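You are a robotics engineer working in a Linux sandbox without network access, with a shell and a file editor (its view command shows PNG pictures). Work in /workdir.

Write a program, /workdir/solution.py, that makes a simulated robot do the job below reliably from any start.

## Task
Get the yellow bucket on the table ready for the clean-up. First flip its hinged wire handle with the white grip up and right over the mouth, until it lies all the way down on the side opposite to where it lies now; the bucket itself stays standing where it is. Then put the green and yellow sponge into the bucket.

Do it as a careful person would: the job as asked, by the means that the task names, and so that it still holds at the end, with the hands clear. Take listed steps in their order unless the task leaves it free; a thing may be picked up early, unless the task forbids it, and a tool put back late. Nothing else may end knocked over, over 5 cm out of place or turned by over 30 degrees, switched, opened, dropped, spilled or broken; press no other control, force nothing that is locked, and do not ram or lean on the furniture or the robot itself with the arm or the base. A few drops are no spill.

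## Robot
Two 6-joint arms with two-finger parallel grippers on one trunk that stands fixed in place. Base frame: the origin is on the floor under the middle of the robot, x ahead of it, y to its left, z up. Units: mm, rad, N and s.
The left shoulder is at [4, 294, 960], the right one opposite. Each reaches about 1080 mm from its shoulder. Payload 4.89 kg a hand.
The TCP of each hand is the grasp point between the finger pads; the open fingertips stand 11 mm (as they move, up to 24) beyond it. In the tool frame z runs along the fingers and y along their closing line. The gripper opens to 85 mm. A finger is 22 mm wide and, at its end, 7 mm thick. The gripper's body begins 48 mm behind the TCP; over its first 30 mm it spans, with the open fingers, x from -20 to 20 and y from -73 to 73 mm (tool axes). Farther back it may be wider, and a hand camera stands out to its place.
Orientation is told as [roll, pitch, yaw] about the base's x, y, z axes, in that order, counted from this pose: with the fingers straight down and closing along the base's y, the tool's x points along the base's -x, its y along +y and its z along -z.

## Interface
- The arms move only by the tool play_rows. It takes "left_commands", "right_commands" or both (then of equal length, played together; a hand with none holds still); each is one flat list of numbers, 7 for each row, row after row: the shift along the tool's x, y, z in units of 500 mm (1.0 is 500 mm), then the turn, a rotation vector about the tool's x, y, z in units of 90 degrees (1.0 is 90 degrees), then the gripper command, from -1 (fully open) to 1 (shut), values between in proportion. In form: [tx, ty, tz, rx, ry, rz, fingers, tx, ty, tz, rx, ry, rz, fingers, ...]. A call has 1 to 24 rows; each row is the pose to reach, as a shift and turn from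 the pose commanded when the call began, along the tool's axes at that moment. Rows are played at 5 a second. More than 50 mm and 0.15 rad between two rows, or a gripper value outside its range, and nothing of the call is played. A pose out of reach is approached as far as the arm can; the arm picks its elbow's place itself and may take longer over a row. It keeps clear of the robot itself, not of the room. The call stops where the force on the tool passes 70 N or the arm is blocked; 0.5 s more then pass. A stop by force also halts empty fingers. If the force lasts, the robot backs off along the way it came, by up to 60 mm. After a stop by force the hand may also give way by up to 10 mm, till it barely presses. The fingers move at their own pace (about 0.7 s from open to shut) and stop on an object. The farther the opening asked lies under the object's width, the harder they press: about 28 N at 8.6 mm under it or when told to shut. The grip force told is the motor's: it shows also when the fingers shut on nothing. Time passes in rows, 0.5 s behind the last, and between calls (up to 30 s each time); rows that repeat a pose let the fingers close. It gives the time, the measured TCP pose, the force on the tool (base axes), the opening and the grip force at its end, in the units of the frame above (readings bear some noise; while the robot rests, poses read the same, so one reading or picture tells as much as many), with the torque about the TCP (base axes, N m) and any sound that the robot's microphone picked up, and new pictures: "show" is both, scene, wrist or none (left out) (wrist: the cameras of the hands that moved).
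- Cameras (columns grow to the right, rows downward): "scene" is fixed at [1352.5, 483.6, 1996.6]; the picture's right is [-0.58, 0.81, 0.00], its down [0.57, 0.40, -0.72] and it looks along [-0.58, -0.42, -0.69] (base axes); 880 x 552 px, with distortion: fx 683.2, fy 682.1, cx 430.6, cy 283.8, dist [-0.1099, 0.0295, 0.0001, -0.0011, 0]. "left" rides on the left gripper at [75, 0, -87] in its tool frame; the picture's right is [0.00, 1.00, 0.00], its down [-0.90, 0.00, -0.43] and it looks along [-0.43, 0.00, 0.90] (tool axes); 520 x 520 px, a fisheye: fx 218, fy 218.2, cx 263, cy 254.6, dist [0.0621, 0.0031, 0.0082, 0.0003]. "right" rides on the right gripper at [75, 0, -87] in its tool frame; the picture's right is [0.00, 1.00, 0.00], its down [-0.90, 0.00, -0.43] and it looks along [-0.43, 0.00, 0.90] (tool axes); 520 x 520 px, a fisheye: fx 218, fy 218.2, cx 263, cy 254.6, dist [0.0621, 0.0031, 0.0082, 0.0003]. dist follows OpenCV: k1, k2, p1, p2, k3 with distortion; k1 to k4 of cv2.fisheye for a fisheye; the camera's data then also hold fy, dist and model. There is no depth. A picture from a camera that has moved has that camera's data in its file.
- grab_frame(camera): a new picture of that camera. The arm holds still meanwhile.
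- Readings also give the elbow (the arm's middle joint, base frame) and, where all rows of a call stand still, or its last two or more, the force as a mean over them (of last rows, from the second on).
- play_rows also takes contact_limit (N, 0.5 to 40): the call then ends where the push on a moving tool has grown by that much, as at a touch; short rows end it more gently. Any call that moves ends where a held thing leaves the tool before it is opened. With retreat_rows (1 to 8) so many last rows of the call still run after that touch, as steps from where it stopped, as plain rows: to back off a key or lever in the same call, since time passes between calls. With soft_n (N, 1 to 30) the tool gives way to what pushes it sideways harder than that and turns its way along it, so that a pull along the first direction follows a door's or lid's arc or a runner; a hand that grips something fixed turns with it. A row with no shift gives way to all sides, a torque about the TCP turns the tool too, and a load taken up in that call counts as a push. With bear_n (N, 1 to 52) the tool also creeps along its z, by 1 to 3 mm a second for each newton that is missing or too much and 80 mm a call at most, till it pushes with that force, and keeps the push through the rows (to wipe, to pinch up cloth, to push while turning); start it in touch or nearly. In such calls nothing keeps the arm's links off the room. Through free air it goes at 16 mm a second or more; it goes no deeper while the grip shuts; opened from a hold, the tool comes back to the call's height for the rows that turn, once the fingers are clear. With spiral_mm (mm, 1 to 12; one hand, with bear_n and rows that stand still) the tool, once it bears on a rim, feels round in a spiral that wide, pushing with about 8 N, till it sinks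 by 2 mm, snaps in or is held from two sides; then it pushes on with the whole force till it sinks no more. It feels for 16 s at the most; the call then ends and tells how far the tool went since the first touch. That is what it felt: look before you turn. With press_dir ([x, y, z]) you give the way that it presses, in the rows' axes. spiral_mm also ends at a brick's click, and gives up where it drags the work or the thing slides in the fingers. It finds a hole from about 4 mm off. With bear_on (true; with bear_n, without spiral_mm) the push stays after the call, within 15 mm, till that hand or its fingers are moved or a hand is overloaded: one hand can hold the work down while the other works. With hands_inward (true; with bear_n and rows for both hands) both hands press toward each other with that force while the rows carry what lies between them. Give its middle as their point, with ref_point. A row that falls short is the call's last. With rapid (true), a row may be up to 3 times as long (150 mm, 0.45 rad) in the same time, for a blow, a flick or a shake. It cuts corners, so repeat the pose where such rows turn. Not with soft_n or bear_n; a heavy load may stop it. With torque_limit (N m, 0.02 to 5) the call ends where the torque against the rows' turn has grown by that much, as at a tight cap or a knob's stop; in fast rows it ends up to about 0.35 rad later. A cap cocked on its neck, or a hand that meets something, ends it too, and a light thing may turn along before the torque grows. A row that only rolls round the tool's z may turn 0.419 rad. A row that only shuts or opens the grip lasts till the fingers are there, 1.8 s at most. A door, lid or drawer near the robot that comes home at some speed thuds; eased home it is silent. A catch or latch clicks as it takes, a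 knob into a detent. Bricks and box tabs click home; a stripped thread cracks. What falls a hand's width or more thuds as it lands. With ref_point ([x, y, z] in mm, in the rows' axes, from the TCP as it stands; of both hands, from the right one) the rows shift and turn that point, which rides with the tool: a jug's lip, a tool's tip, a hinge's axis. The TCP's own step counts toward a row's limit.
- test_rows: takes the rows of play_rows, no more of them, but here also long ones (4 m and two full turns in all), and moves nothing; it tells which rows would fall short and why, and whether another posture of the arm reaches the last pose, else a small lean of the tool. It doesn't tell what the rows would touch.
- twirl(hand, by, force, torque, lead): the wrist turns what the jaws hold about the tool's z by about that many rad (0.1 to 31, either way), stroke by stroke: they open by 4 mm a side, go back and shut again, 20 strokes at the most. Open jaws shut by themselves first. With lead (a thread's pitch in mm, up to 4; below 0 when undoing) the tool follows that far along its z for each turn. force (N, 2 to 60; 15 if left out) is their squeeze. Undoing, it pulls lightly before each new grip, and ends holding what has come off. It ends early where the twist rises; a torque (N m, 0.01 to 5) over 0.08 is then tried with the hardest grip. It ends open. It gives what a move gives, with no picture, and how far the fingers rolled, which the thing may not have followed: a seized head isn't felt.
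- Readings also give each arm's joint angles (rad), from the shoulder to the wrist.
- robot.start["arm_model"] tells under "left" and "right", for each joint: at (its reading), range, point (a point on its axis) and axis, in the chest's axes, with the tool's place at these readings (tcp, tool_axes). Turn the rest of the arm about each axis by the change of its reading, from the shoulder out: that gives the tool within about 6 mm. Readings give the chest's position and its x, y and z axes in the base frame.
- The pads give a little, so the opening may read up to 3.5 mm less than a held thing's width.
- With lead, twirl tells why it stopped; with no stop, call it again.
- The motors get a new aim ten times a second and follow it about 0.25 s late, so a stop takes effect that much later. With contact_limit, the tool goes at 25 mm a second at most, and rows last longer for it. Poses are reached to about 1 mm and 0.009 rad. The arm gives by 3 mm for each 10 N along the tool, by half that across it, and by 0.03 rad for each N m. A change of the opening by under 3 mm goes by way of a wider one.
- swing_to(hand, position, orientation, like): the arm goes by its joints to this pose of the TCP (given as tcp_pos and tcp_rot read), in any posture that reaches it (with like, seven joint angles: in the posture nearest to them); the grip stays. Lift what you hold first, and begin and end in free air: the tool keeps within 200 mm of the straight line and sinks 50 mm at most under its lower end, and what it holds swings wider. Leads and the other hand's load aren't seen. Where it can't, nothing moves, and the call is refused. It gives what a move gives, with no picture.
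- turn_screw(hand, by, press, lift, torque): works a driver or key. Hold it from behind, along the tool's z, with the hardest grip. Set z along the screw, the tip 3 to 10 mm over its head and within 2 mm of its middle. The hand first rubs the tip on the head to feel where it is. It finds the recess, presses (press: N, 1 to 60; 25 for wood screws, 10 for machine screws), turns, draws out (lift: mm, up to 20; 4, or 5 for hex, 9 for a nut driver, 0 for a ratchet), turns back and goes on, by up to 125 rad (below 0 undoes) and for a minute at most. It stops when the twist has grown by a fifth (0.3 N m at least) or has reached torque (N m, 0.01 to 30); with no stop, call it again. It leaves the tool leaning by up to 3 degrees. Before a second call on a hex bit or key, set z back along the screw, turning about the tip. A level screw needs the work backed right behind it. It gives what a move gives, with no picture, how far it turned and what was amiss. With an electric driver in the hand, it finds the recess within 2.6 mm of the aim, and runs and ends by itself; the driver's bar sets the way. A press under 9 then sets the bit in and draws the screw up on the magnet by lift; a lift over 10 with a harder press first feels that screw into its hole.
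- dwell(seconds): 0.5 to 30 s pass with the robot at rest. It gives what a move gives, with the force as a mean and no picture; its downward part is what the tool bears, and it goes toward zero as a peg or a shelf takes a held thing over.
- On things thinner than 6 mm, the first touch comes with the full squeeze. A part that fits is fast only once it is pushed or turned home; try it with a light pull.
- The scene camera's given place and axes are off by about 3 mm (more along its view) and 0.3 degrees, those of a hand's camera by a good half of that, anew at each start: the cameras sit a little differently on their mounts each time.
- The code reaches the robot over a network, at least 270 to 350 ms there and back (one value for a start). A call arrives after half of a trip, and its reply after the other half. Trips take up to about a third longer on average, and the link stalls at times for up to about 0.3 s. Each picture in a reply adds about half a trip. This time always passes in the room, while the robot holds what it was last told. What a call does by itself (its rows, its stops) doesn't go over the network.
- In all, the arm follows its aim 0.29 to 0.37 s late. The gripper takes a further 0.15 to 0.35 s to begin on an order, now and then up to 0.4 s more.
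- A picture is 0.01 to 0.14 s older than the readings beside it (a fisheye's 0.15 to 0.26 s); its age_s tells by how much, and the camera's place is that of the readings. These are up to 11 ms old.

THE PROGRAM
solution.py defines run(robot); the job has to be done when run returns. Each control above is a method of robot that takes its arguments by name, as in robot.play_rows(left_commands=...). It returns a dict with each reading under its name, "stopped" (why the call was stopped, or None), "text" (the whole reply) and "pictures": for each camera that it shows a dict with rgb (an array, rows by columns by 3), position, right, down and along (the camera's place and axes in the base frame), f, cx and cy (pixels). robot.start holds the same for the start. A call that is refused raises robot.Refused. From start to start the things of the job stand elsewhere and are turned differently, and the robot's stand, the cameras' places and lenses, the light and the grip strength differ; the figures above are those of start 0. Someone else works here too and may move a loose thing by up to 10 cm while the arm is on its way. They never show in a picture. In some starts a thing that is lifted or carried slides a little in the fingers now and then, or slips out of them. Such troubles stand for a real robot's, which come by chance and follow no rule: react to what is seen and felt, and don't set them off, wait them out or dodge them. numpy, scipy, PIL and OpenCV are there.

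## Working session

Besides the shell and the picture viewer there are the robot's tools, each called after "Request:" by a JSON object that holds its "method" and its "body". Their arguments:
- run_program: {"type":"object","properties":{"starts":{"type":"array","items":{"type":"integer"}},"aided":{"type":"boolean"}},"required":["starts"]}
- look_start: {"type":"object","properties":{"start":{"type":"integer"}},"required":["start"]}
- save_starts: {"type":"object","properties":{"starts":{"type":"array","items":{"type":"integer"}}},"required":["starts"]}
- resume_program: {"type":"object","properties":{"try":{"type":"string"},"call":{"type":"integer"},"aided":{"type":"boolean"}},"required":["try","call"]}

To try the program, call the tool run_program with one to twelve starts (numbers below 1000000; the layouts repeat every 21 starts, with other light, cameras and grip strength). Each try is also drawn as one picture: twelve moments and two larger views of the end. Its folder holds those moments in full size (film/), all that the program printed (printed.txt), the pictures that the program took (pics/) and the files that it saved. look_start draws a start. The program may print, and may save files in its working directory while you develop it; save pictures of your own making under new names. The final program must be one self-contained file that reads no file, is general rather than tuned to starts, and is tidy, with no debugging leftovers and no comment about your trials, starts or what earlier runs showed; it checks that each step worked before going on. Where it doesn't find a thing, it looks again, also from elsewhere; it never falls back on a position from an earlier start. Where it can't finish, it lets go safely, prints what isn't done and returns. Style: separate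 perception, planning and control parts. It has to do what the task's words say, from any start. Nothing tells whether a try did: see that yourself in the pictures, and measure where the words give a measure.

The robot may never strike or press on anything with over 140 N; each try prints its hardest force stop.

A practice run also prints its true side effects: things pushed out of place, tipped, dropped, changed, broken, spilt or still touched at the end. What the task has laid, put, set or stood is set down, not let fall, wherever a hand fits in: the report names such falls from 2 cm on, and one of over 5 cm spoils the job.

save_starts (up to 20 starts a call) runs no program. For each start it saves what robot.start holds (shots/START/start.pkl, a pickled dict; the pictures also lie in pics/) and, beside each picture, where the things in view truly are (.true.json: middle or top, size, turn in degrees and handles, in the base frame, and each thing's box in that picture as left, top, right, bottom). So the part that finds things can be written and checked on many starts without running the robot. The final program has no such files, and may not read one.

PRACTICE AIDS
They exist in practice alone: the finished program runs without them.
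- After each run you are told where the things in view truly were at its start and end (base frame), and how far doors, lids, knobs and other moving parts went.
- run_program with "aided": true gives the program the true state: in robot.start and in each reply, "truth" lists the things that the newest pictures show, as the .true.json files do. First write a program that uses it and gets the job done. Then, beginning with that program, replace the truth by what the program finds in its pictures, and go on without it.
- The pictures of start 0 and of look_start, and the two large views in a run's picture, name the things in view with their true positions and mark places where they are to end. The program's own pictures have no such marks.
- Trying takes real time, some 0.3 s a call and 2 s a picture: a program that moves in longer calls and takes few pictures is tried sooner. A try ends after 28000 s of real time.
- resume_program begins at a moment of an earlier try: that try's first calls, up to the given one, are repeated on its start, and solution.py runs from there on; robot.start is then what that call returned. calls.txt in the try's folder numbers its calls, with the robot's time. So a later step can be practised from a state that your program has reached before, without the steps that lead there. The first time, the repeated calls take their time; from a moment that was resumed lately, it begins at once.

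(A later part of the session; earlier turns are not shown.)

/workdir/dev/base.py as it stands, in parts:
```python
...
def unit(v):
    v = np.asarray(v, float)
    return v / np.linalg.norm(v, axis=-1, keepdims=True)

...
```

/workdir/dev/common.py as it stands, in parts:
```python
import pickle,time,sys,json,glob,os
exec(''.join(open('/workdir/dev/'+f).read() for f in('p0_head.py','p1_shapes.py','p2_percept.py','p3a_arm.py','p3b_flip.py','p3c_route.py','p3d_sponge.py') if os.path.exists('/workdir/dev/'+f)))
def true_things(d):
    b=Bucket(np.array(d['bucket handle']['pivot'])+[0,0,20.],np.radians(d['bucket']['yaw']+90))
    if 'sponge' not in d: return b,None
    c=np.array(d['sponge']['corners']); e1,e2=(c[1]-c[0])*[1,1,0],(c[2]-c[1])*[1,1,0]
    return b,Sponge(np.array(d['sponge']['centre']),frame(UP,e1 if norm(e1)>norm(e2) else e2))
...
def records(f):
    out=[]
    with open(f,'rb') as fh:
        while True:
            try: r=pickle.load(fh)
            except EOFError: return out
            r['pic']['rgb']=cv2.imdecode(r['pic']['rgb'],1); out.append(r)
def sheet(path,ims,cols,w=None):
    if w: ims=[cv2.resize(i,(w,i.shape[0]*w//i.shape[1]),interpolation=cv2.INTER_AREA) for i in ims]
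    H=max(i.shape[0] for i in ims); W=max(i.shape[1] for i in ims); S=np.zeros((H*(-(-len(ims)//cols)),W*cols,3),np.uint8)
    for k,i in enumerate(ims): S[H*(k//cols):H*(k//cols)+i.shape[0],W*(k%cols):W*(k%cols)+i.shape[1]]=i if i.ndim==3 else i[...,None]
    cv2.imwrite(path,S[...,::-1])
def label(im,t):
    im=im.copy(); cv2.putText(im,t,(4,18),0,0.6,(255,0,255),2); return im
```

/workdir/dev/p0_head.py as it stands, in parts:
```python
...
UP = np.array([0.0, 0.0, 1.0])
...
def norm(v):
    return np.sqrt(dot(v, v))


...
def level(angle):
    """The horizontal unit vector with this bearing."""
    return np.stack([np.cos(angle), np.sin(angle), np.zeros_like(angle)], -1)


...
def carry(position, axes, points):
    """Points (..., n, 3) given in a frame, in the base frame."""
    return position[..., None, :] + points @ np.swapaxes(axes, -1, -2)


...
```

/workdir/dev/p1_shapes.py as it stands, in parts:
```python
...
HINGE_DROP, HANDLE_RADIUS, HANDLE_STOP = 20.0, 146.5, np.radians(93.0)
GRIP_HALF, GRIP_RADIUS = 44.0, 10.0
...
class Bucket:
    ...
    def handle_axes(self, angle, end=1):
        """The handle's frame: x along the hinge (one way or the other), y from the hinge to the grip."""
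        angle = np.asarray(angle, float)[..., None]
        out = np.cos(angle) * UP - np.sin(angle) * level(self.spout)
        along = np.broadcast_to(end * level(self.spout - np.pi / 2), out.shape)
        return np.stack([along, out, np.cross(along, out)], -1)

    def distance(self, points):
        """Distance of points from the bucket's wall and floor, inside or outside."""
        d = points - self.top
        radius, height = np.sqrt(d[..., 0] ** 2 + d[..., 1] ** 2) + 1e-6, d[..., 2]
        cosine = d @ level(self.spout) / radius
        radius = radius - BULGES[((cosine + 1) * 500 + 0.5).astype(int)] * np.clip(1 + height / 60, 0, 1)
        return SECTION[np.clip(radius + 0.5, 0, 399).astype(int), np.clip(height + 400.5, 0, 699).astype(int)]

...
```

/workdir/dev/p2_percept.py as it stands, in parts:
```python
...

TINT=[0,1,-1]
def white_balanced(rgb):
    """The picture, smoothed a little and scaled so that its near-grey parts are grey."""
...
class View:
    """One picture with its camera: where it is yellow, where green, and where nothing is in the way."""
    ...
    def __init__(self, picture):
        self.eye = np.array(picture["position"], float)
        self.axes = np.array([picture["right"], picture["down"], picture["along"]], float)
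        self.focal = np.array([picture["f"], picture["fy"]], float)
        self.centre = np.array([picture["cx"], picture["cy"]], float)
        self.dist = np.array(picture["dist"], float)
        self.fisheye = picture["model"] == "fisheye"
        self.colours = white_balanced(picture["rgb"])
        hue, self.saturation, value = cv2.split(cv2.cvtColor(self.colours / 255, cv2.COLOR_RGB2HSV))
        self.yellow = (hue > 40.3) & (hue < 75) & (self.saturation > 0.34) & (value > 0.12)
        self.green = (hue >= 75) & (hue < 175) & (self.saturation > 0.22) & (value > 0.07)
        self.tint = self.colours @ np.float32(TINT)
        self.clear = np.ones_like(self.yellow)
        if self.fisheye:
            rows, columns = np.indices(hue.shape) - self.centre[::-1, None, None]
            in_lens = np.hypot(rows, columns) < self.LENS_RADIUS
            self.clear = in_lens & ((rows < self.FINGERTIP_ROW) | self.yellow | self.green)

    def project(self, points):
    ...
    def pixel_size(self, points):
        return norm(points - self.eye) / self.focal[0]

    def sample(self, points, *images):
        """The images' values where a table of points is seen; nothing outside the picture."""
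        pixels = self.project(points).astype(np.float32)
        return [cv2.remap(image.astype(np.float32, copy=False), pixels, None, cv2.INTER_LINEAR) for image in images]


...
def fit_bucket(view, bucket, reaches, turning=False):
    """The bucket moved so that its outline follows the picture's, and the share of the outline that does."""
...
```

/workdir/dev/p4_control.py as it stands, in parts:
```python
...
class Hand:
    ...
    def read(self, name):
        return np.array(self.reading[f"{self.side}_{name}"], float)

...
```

View /workdir/pics/s1.png

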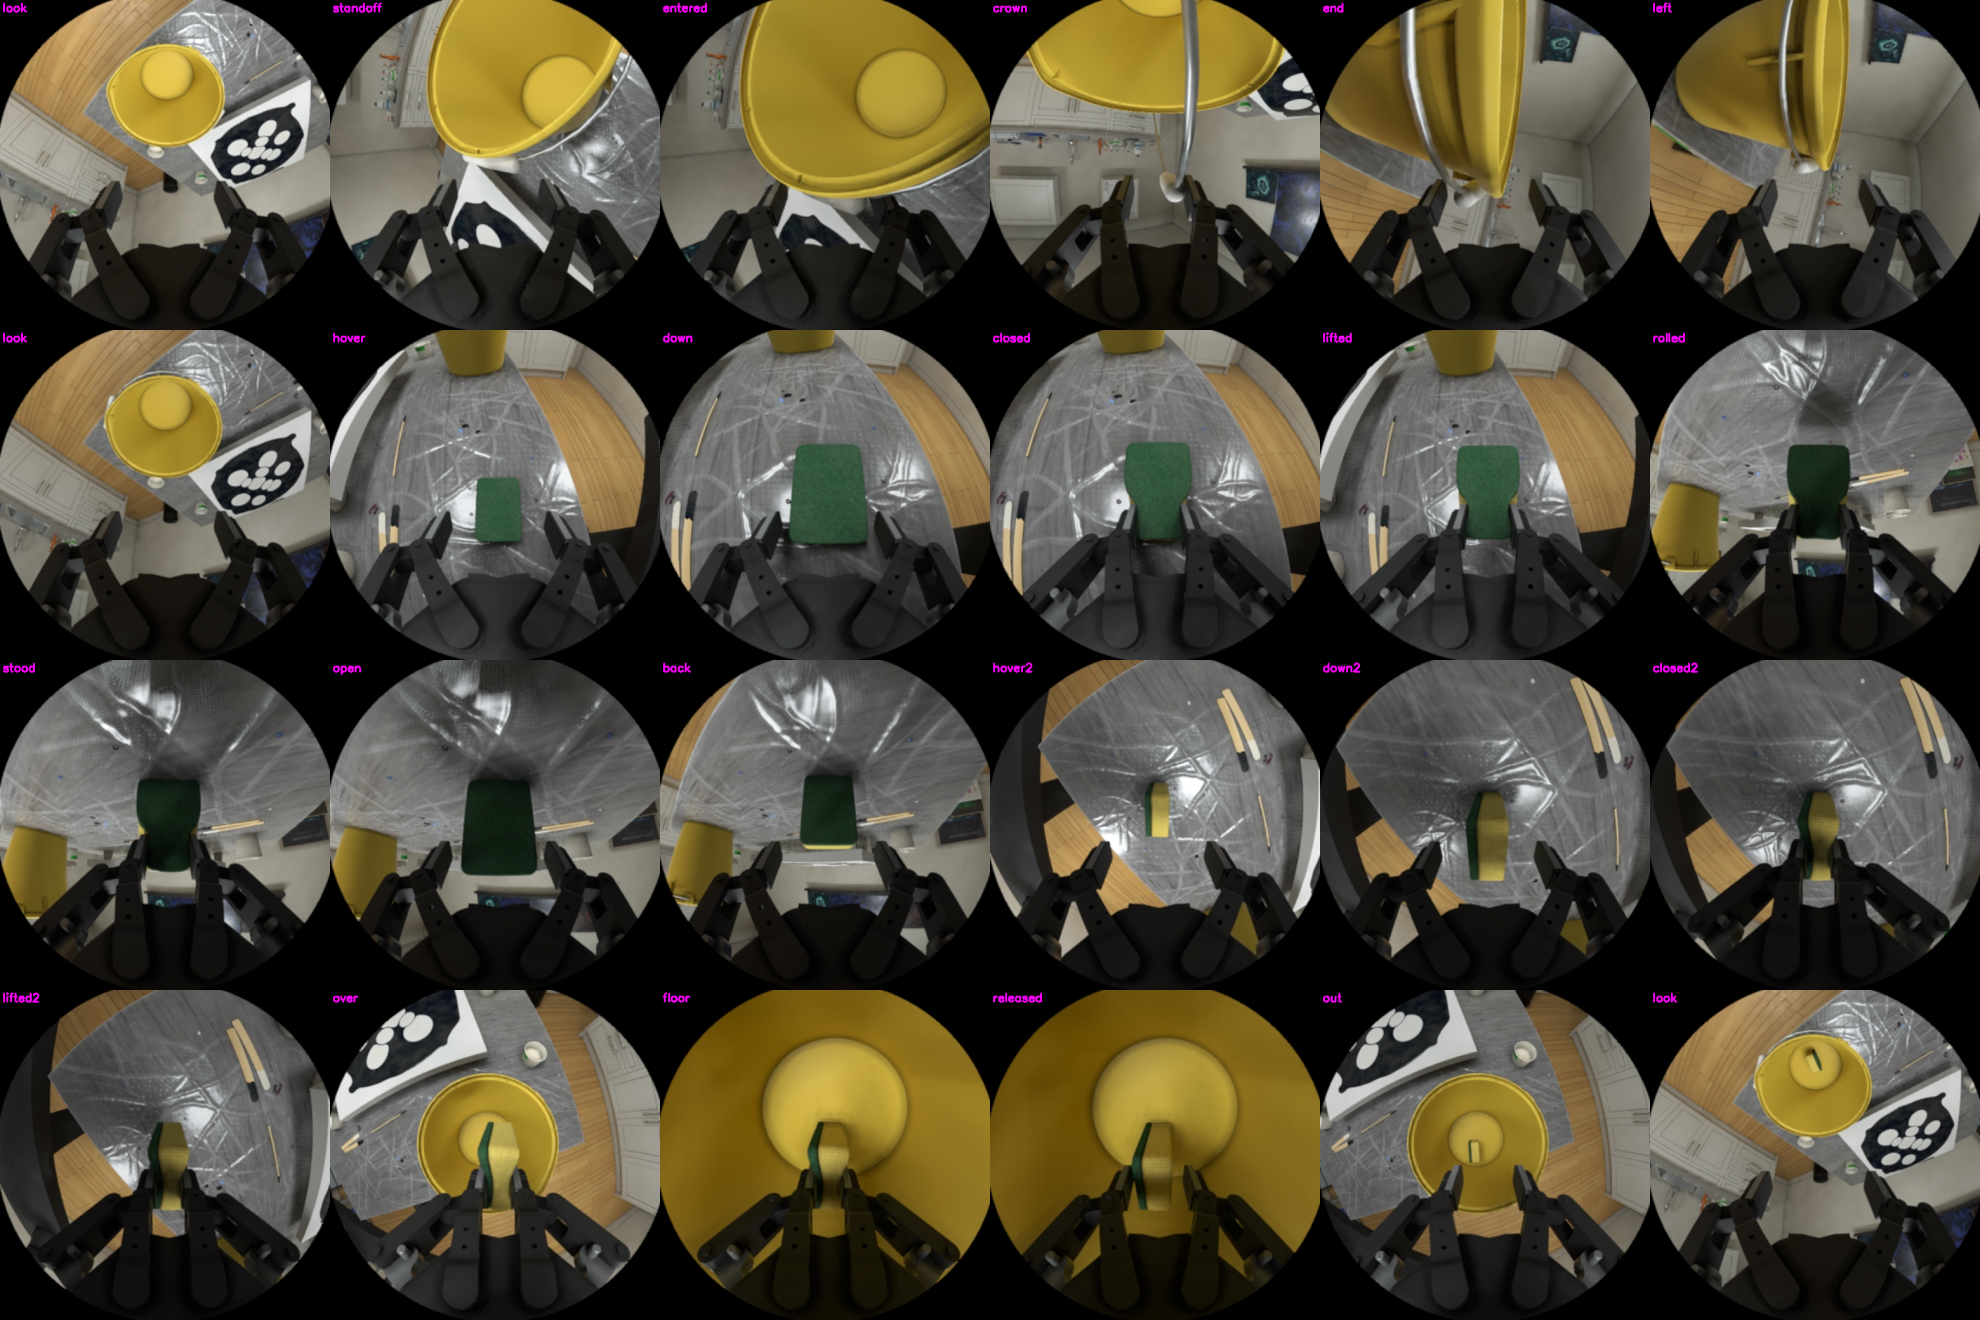

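View /workdir/start0/pics/000_scene.png

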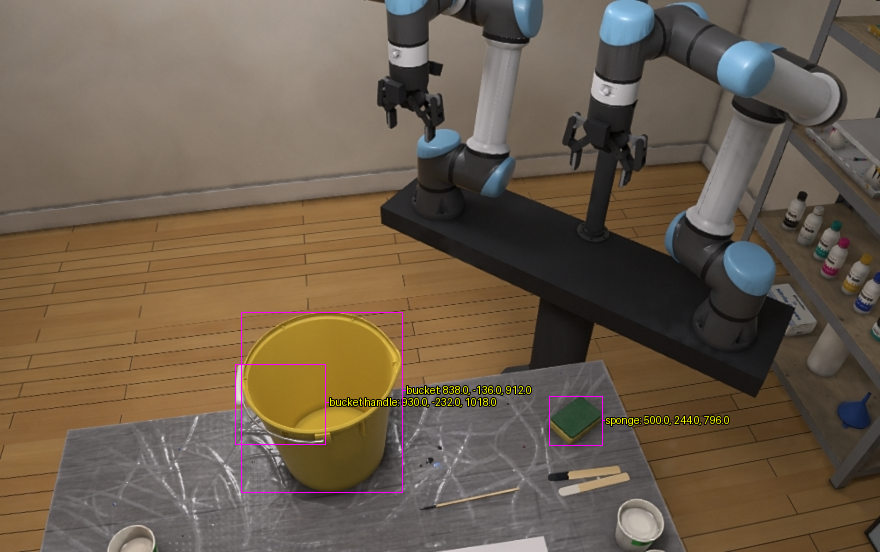

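```bash
cd /workdir/dev; python - <<'E'
s=open('p2_percept.py').read()
s=s.replace("TINT=[0,1,-1]\n","")
s=s.replace("self.tint = self.colours @ np.float32(TINT)","self.tint = self.colours[..., 1] - self.colours[..., 2]")
open('p2_percept.py','w').write(s)
E
cat > p2b_handle.py <<'E'


HANDLE_ANGLES = np.linspace(-HANDLE_STOP, HANDLE_STOP, 63)


def wire_votes(view, bucket):
    """For each of HANDLE_ANGLES, at how many places the wire shows against the yellow, and at how many it is missing."""
    around = np.radians(np.arange(12, 169, 2.0))
    axes = bucket.handle_axes(HANDLE_ANGLES)
    points = carry(bucket.hinge, axes, HANDLE_RADIUS * level(around)).reshape(-1, 3)
    tangents = carry(np.zeros(3), axes, level(around + np.pi / 2)).reshape(-1, 3)
    sight = unit(view.eye - points)
    in_sight = (bucket.distance(points[:, None] + np.arange(6, 330, 3)[:, None] * sight[:, None]) > 2.5).all(1)
    half_width = np.tile(np.where(abs(np.cos(around)) < GRIP_HALF / HANDLE_RADIUS, GRIP_RADIUS, 3.0), len(axes))
    steps = np.outer(half_width + 2 + 2.5 * view.pixel_size(points), np.linspace(-1.5, 1.5, 31))
    probes = points[:, None] + steps[..., None] * unit(np.cross(tangents, sight))[:, None]
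    saturation, yellow = view.sample(probes, view.saturation, view.yellow)
    flanks = np.minimum((saturation * yellow)[:, :11].max(1), (saturation * yellow)[:, -11:].max(1))
    dip = flanks - saturation[:, 11:-11].min(1)
    shows = in_sight & (flanks > 0.5) & (dip > 0.22)
    missing = in_sight & (yellow[:, 5:-5].min(1) > 0.5) & (dip < 0.13)
    return np.stack([shows, missing]).reshape(2, len(axes), -1).sum(-1)
E
sed -i "s/'p2_percept.py',/'p2_percept.py','p2b_handle.py','p2c_sponge.py',/" common.py
cat > t2.py <<'E'
exec(open('/workdir/dev/common.py').read())
tags=sys.argv[1].split(',')
for f in sorted(glob.glob('/workdir/data/[ab]*.pkl')):
    out=[]
    for r in records(f):
        if r['tag'] not in tags: continue
        b,_=true_things(r['truth']); v=View(r['pic'])
        e,su=fit_bucket(v,b,(8,5,4))
        V=wire_votes(v,e); k=np.argmax(V[0]-V[1])
        out.append('%s now %4.0f d%4.1f su%.2f +93:%2d/%2d -93:%2d/%2d best %4.0f:%2d/%2d'%(r['tag'][:9],r['truth']['bucket handle']['now'],norm(e.top-b.top),su,*V[:,-1],*V[:,0],np.degrees(HANDLE_ANGLES[k]),*V[:,k]))
    print(f[-7:-4],' | '.join(out))
E
python t2.py scene_standoff,scene_left; python t2.py standoff,left
```

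```text
a22 scene_sta now   93 d 2.4 su0.88 +93: 0/ 0 -93: 0/ 0 best  -93: 0/ 0 | scene_lef now  -93 d 2.7 su0.88 +93: 0/ 9 -93: 0/ 0 best  -93: 0/ 0
a23 scene_sta now   93 d11.5 su0.91 +93: 0/ 0 -93: 0/18 best   57: 0/ 0 | scene_lef now  -93 d11.3 su0.91 +93: 0/ 0 -93:12/ 0 best  -93:12/ 0
a24 scene_sta now   93 d 7.6 su0.71 +93: 4/ 0 -93: 0/ 0 best   93: 4/ 0 | scene_lef now  -93 d 7.3 su0.92 +93: 0/27 -93: 0/ 0 best  -93: 0/ 0
a25 scene_sta now   93 d 6.0 su0.94 +93: 5/ 0 -93: 0/16 best   87: 5/ 0 | scene_lef now  -93 d 6.5 su0.94 +93: 0/ 6 -93:12/ 0 best  -93:12/ 0
a26 scene_sta now   93 d10.6 su0.88 +93: 0/ 0 -93: 0/19 best   72: 6/ 0 | scene_lef now  -93 d 9.6 su0.90 +93: 0/ 0 -93:15/ 0 best  -93:15/ 0
a27 scene_sta now   93 d 6.2 su0.91 +93: 0/ 0 -93: 0/29 best   12: 0/ 0 | scene_lef now  -93 d 6.2 su0.83 +93: 0/ 0 -93:20/ 0 best  -93:20/ 0
a28 scene_sta now   93 d 8.9 su0.72 +93:23/ 0 -93: 0/ 0 best   90:23/ 0 | scene_lef now  -93 d 9.0 su0.90 +93: 0/31 -93: 0/ 0 best  -93: 0/ 0
a29 scene_sta now   93 d 3.8 su0.81 +93:21/ 0 -93: 0/ 0 best   87:24/ 0 | scene_lef now  -93 d 3.4 su0.90 +93: 0/37 -93: 0/ 0 best  -93: 0/ 0
a30 scene_sta now   93 d 3.4 su0.69 +93:10/ 0 -93: 0/ 0 best   93:10/ 0 | scene_lef now  -93 d 4.2 su0.91 +93: 0/33 -93: 0/ 0 best  -93: 0/ 0
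a31 scene_sta now   93 d 4.6 su0.69 +93:24/ 0 -93: 0/ 0 best   93:24/ 0 | scene_lef now  -93 d 4.4 su0.90 +93: 0/37 -93: 0/ 0 best  -93: 0/ 0
a32 scene_sta now   93 d 3.0 su0.92 +93: 0/ 0 -93: 0/46 best  -33: 0/ 0 | scene_lef now  -93 d 3.7 su0.85 +93: 0/ 0 -93:47/ 0 best  -90:48/ 0
a33 scene_sta now   93 d 5.6 su0.84 +93:30/ 0 -93: 0/ 0 best   93:30/ 0 | scene_lef now  -93 d 5.9 su0.93 +93: 0/34 -93: 0/ 0 best  -93: 0/ 0
a34 scene_sta now   93 d 8.2 su0.94 +93: 0/ 0 -93: 0/31 best   27: 0/ 0 | scene_lef now  -93 d 8.3 su0.79 +93: 0/ 0 -93:18/ 0 best  -90:20/ 0
a35 scene_sta now   93 d 6.6 su0.91 +93:29/ 0 -93: 0/ 0 best   90:29/ 0 | scene_lef now  -93 d 7.2 su0.88 +93: 0/28 -93: 0/ 0 best  -93: 0/ 0
a37 scene_sta now   93 d 9.6 su0.93 +93: 0/ 0 -93: 0/37 best   12: 0/ 0 | scene_lef now  -93 d 8.7 su0.75 +93: 0/ 0 -93:18/ 0 best  -93:18/ 0
a38 scene_sta now   93 d 1.6 su0.93 +93: 0/ 0 -93: 0/35 best   42: 0/ 0 | scene_lef now  -93 d 1.9 su0.73 +93: 0/ 0 -93:19/ 0 best  -93:19/ 0
a39 scene_sta now   93 d12.0 su0.92 +93: 4/ 0 -93: 0/26 best   93: 4/ 0 | scene_lef now  -93 d12.4 su0.93 +93: 0/ 5 -93:24/ 0 best  -93:24/ 0
a40 scene_sta now   93 d 6.4 su0.94 +93: 0/ 0 -93: 0/35 best   15: 0/ 0 | scene_lef now  -93 d 5.4 su0.75 +93: 0/ 0 -93:14/ 0 best  -87:17/ 0
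a41 scene_sta now   93 d11.7 su0.91 +93:28/ 0 -93: 0/ 0 best   93:28/ 0 | scene_lef now  -93 d11.8 su0.92 +93: 0/31 -93: 0/ 0 best  -93: 0/ 0
b23 
b26 
b27 
b29 
b30 
b35 
b36 
b41 
b42 
a22 standoff now   93 d 3.1 su0.92 +93:19/ 0 -93: 0/ 0 best   93:19/ 0 | left now  -93 d 1.7 su0.93 +93: 0/ 0 -93:23/ 0 best  -93:23/ 0
a23 standoff now   93 d 3.3 su0.91 +93:14/ 0 -93: 0/ 0 best   93:14/ 0 | left now  -93 d 2.4 su0.87 +93: 0/ 0 -93: 6/ 0 best  -93: 6/ 0
a24 standoff now   93 d 2.5 su0.91 +93:19/ 0 -93: 0/ 0 best   90:20/ 0 | left now  -93 d 0.9 su0.92 +93: 0/ 0 -93:26/ 0 best  -93:26/ 0
a25 standoff now   93 d 2.8 su0.94 +93:21/ 0 -93: 0/ 0 best   90:21/ 0 | left now  -93 d 2.1 su0.91 +93: 0/ 0 -93:19/ 0 best  -90:20/ 0
a26 standoff now   93 d 1.7 su0.93 +93:19/ 0 -93: 0/ 0 best   90:19/ 0 | left now  -93 d 2.3 su0.90 +93: 0/ 0 -93:17/ 0 best  -93:17/ 0
a27 standoff now   93 d 2.9 su0.93 +93:21/ 0 -93: 0/ 0 best   90:21/ 0 | left now  -93 d 3.9 su0.90 +93: 0/ 0 -93:19/ 0 best  -93:19/ 0
a28 standoff now   93 d 1.3 su0.91 +93:14/ 0 -93: 0/ 0 best   90:14/ 0 | left now  -93 d 2.8 su0.93 +93: 0/ 0 -93:25/ 0 best  -93:25/ 0
a29 standoff now   93 d 4.0 su0.65 +93: 0/ 0 -93: 0/ 0 best  -93: 0/ 0 | left now  -93 d 1.1 su0.93 +93: 0/ 0 -93:23/ 0 best  -93:23/ 0
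a30 standoff now   93 d 2.5 su0.84 +93: 0/ 0 -93: 0/ 0 best   87: 1/ 0 | left now  -93 d 2.4 su0.92 +93: 0/ 0 -93:27/ 0 best  -93:27/ 0
a31 standoff now   93 d 1.6 su0.72 +93: 0/ 0 -93: 0/ 0 best  -93: 0/ 0 | left now  -93 d 1.9 su0.91 +93: 0/ 0 -93:26/ 0 best  -93:26/ 0
a32 standoff now   93 d 3.3 su0.91 +93:22/ 0 -93: 0/ 0 best   93:22/ 0 | left now  -93 d 2.6 su0.88 +93: 0/ 0 -93:21/ 0 best  -93:21/ 0
a33 standoff now   93 d 4.2 su0.92 +93:27/ 0 -93: 0/ 0 best   93:27/ 0 | left now  -93 d 5.1 su0.92 +93: 0/ 0 -93:21/ 0 best  -93:21/ 0
a34 standoff now   93 d 3.2 su0.92 +93:15/ 0 -93: 0/ 0 best   93:15/ 0 | left now  -93 d 2.6 su0.90 +93: 0/ 0 -93:22/ 0 best  -93:22/ 0
a35 standoff now   93 d 3.1 su0.94 +93:26/ 0 -93: 0/ 0 best   90:26/ 0 | left now  -93 d 2.9 su0.98 +93: 0/ 0 -93: 0/ 0 best  -93: 0/ 0
a37 standoff now   93 d 1.8 su0.93 +93:26/ 0 -93: 0/ 0 best   93:26/ 0 | left now  -93 d 3.5 su0.90 +93: 0/ 0 -93:21/ 0 best  -93:21/ 0
a38 standoff now   93 d 1.3 su0.92 +93:25/ 0 -93: 0/ 0 best   93:25/ 0 | left now  -93 d 0.7 su0.86 +93: 0/ 0 -93:17/ 0 best  -90:18/ 0
a39 standoff now   93 d 2.5 su0.92 +93:18/ 0 -93: 0/ 0 best   90:19/ 0 | left now  -93 d 2.6 su0.93 +93: 0/ 0 -93:25/ 0 best  -93:25/ 0
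a40 standoff now   93 d 3.7 su0.92 +93:24/ 0 -93: 0/ 0 best   90:24/ 0 | left now  -93 d 4.8 su0.89 +93: 0/ 0 -93:14/ 0 best  -93:14/ 0
a41 standoff now   93 d 3.6 su0.91 +93:25/ 0 -93: 0/ 0 best   93:25/ 0 | left now  -93 d 2.7 su0.78 +93: 0/ 0 -93: 0/ 0 best  -93: 0/ 0
b23 standoff now   93 d 3.3 su0.91 +93:21/ 0 -93: 0/ 0 best   93:21/ 0
b26 standoff now   93 d 1.7 su0.94 +93:19/ 0 -93: 0/ 0 best   93:19/ 0
b27 standoff now   93 d 2.6 su0.94 +93:23/ 0 -93: 0/ 0 best   93:23/ 0
b29 standoff now   93 d 1.9 su0.99 +93: 0/ 0 -93: 0/ 0 best  -93: 0/ 0
b30 standoff now   93 d 1.4 su0.90 +93: 1/ 0 -93: 0/ 0 best   84: 1/ 0
b35 standoff now   93 d 3.2 su0.92 +93:23/ 0 -93: 0/ 0 best   90:24/ 0
b36 standoff now   93 d 0.8 su0.88 +93: 0/ 0 -93: 0/ 0 best  -93: 0/ 0
b41 standoff now   93 d 4.0 su0.93 +93:31/ 0 -93: 0/ 0 best   93:31/ 0
b42 standoff now   93 d 4.8 su0.90 +93:15/ 0 -93: 0/ 0 best   90:15/ 0
```

```bash
cd /workdir/dev; cat > t3.py <<'E'
exec(open('/workdir/dev/common.py').read())
ims=[]
for s in (22,23,24,25,30,39):
    for r in records(f'/workdir/data/a{s}.pkl'):
        if r['tag'] not in ('scene_standoff','scene_left'): continue
        b,_=true_things(r['truth']); v=View(r['pic']); e,su=fit_bucket(v,b,(8,5,4))
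        c=v.project(e.top-60*UP).astype(int); K=2
        x0,y0=max(c[0]-120,0),max(c[1]-120,0)
        im=cv2.resize(r['pic']['rgb'][y0:y0+240,x0:x0+240],None,fx=K,fy=K,interpolation=cv2.INTER_CUBIC)
        a=np.radians(r['truth']['bucket handle']['now'])
        P=carry(e.hinge,e.handle_axes(a),HANDLE_RADIUS*level(np.radians(np.arange(12,169,8.))))
        for p in (v.project(P)-[x0,y0]+.5)*K-.5: cv2.circle(im,tuple(p.round().astype(int).tolist()),1,(255,0,0),-1)
        ims.append(label(im,f"{s} {r['tag']}"))
sheet('/workdir/pics/s2.png',ims,4)
E
python t3.py
```

```text
(no output)
```

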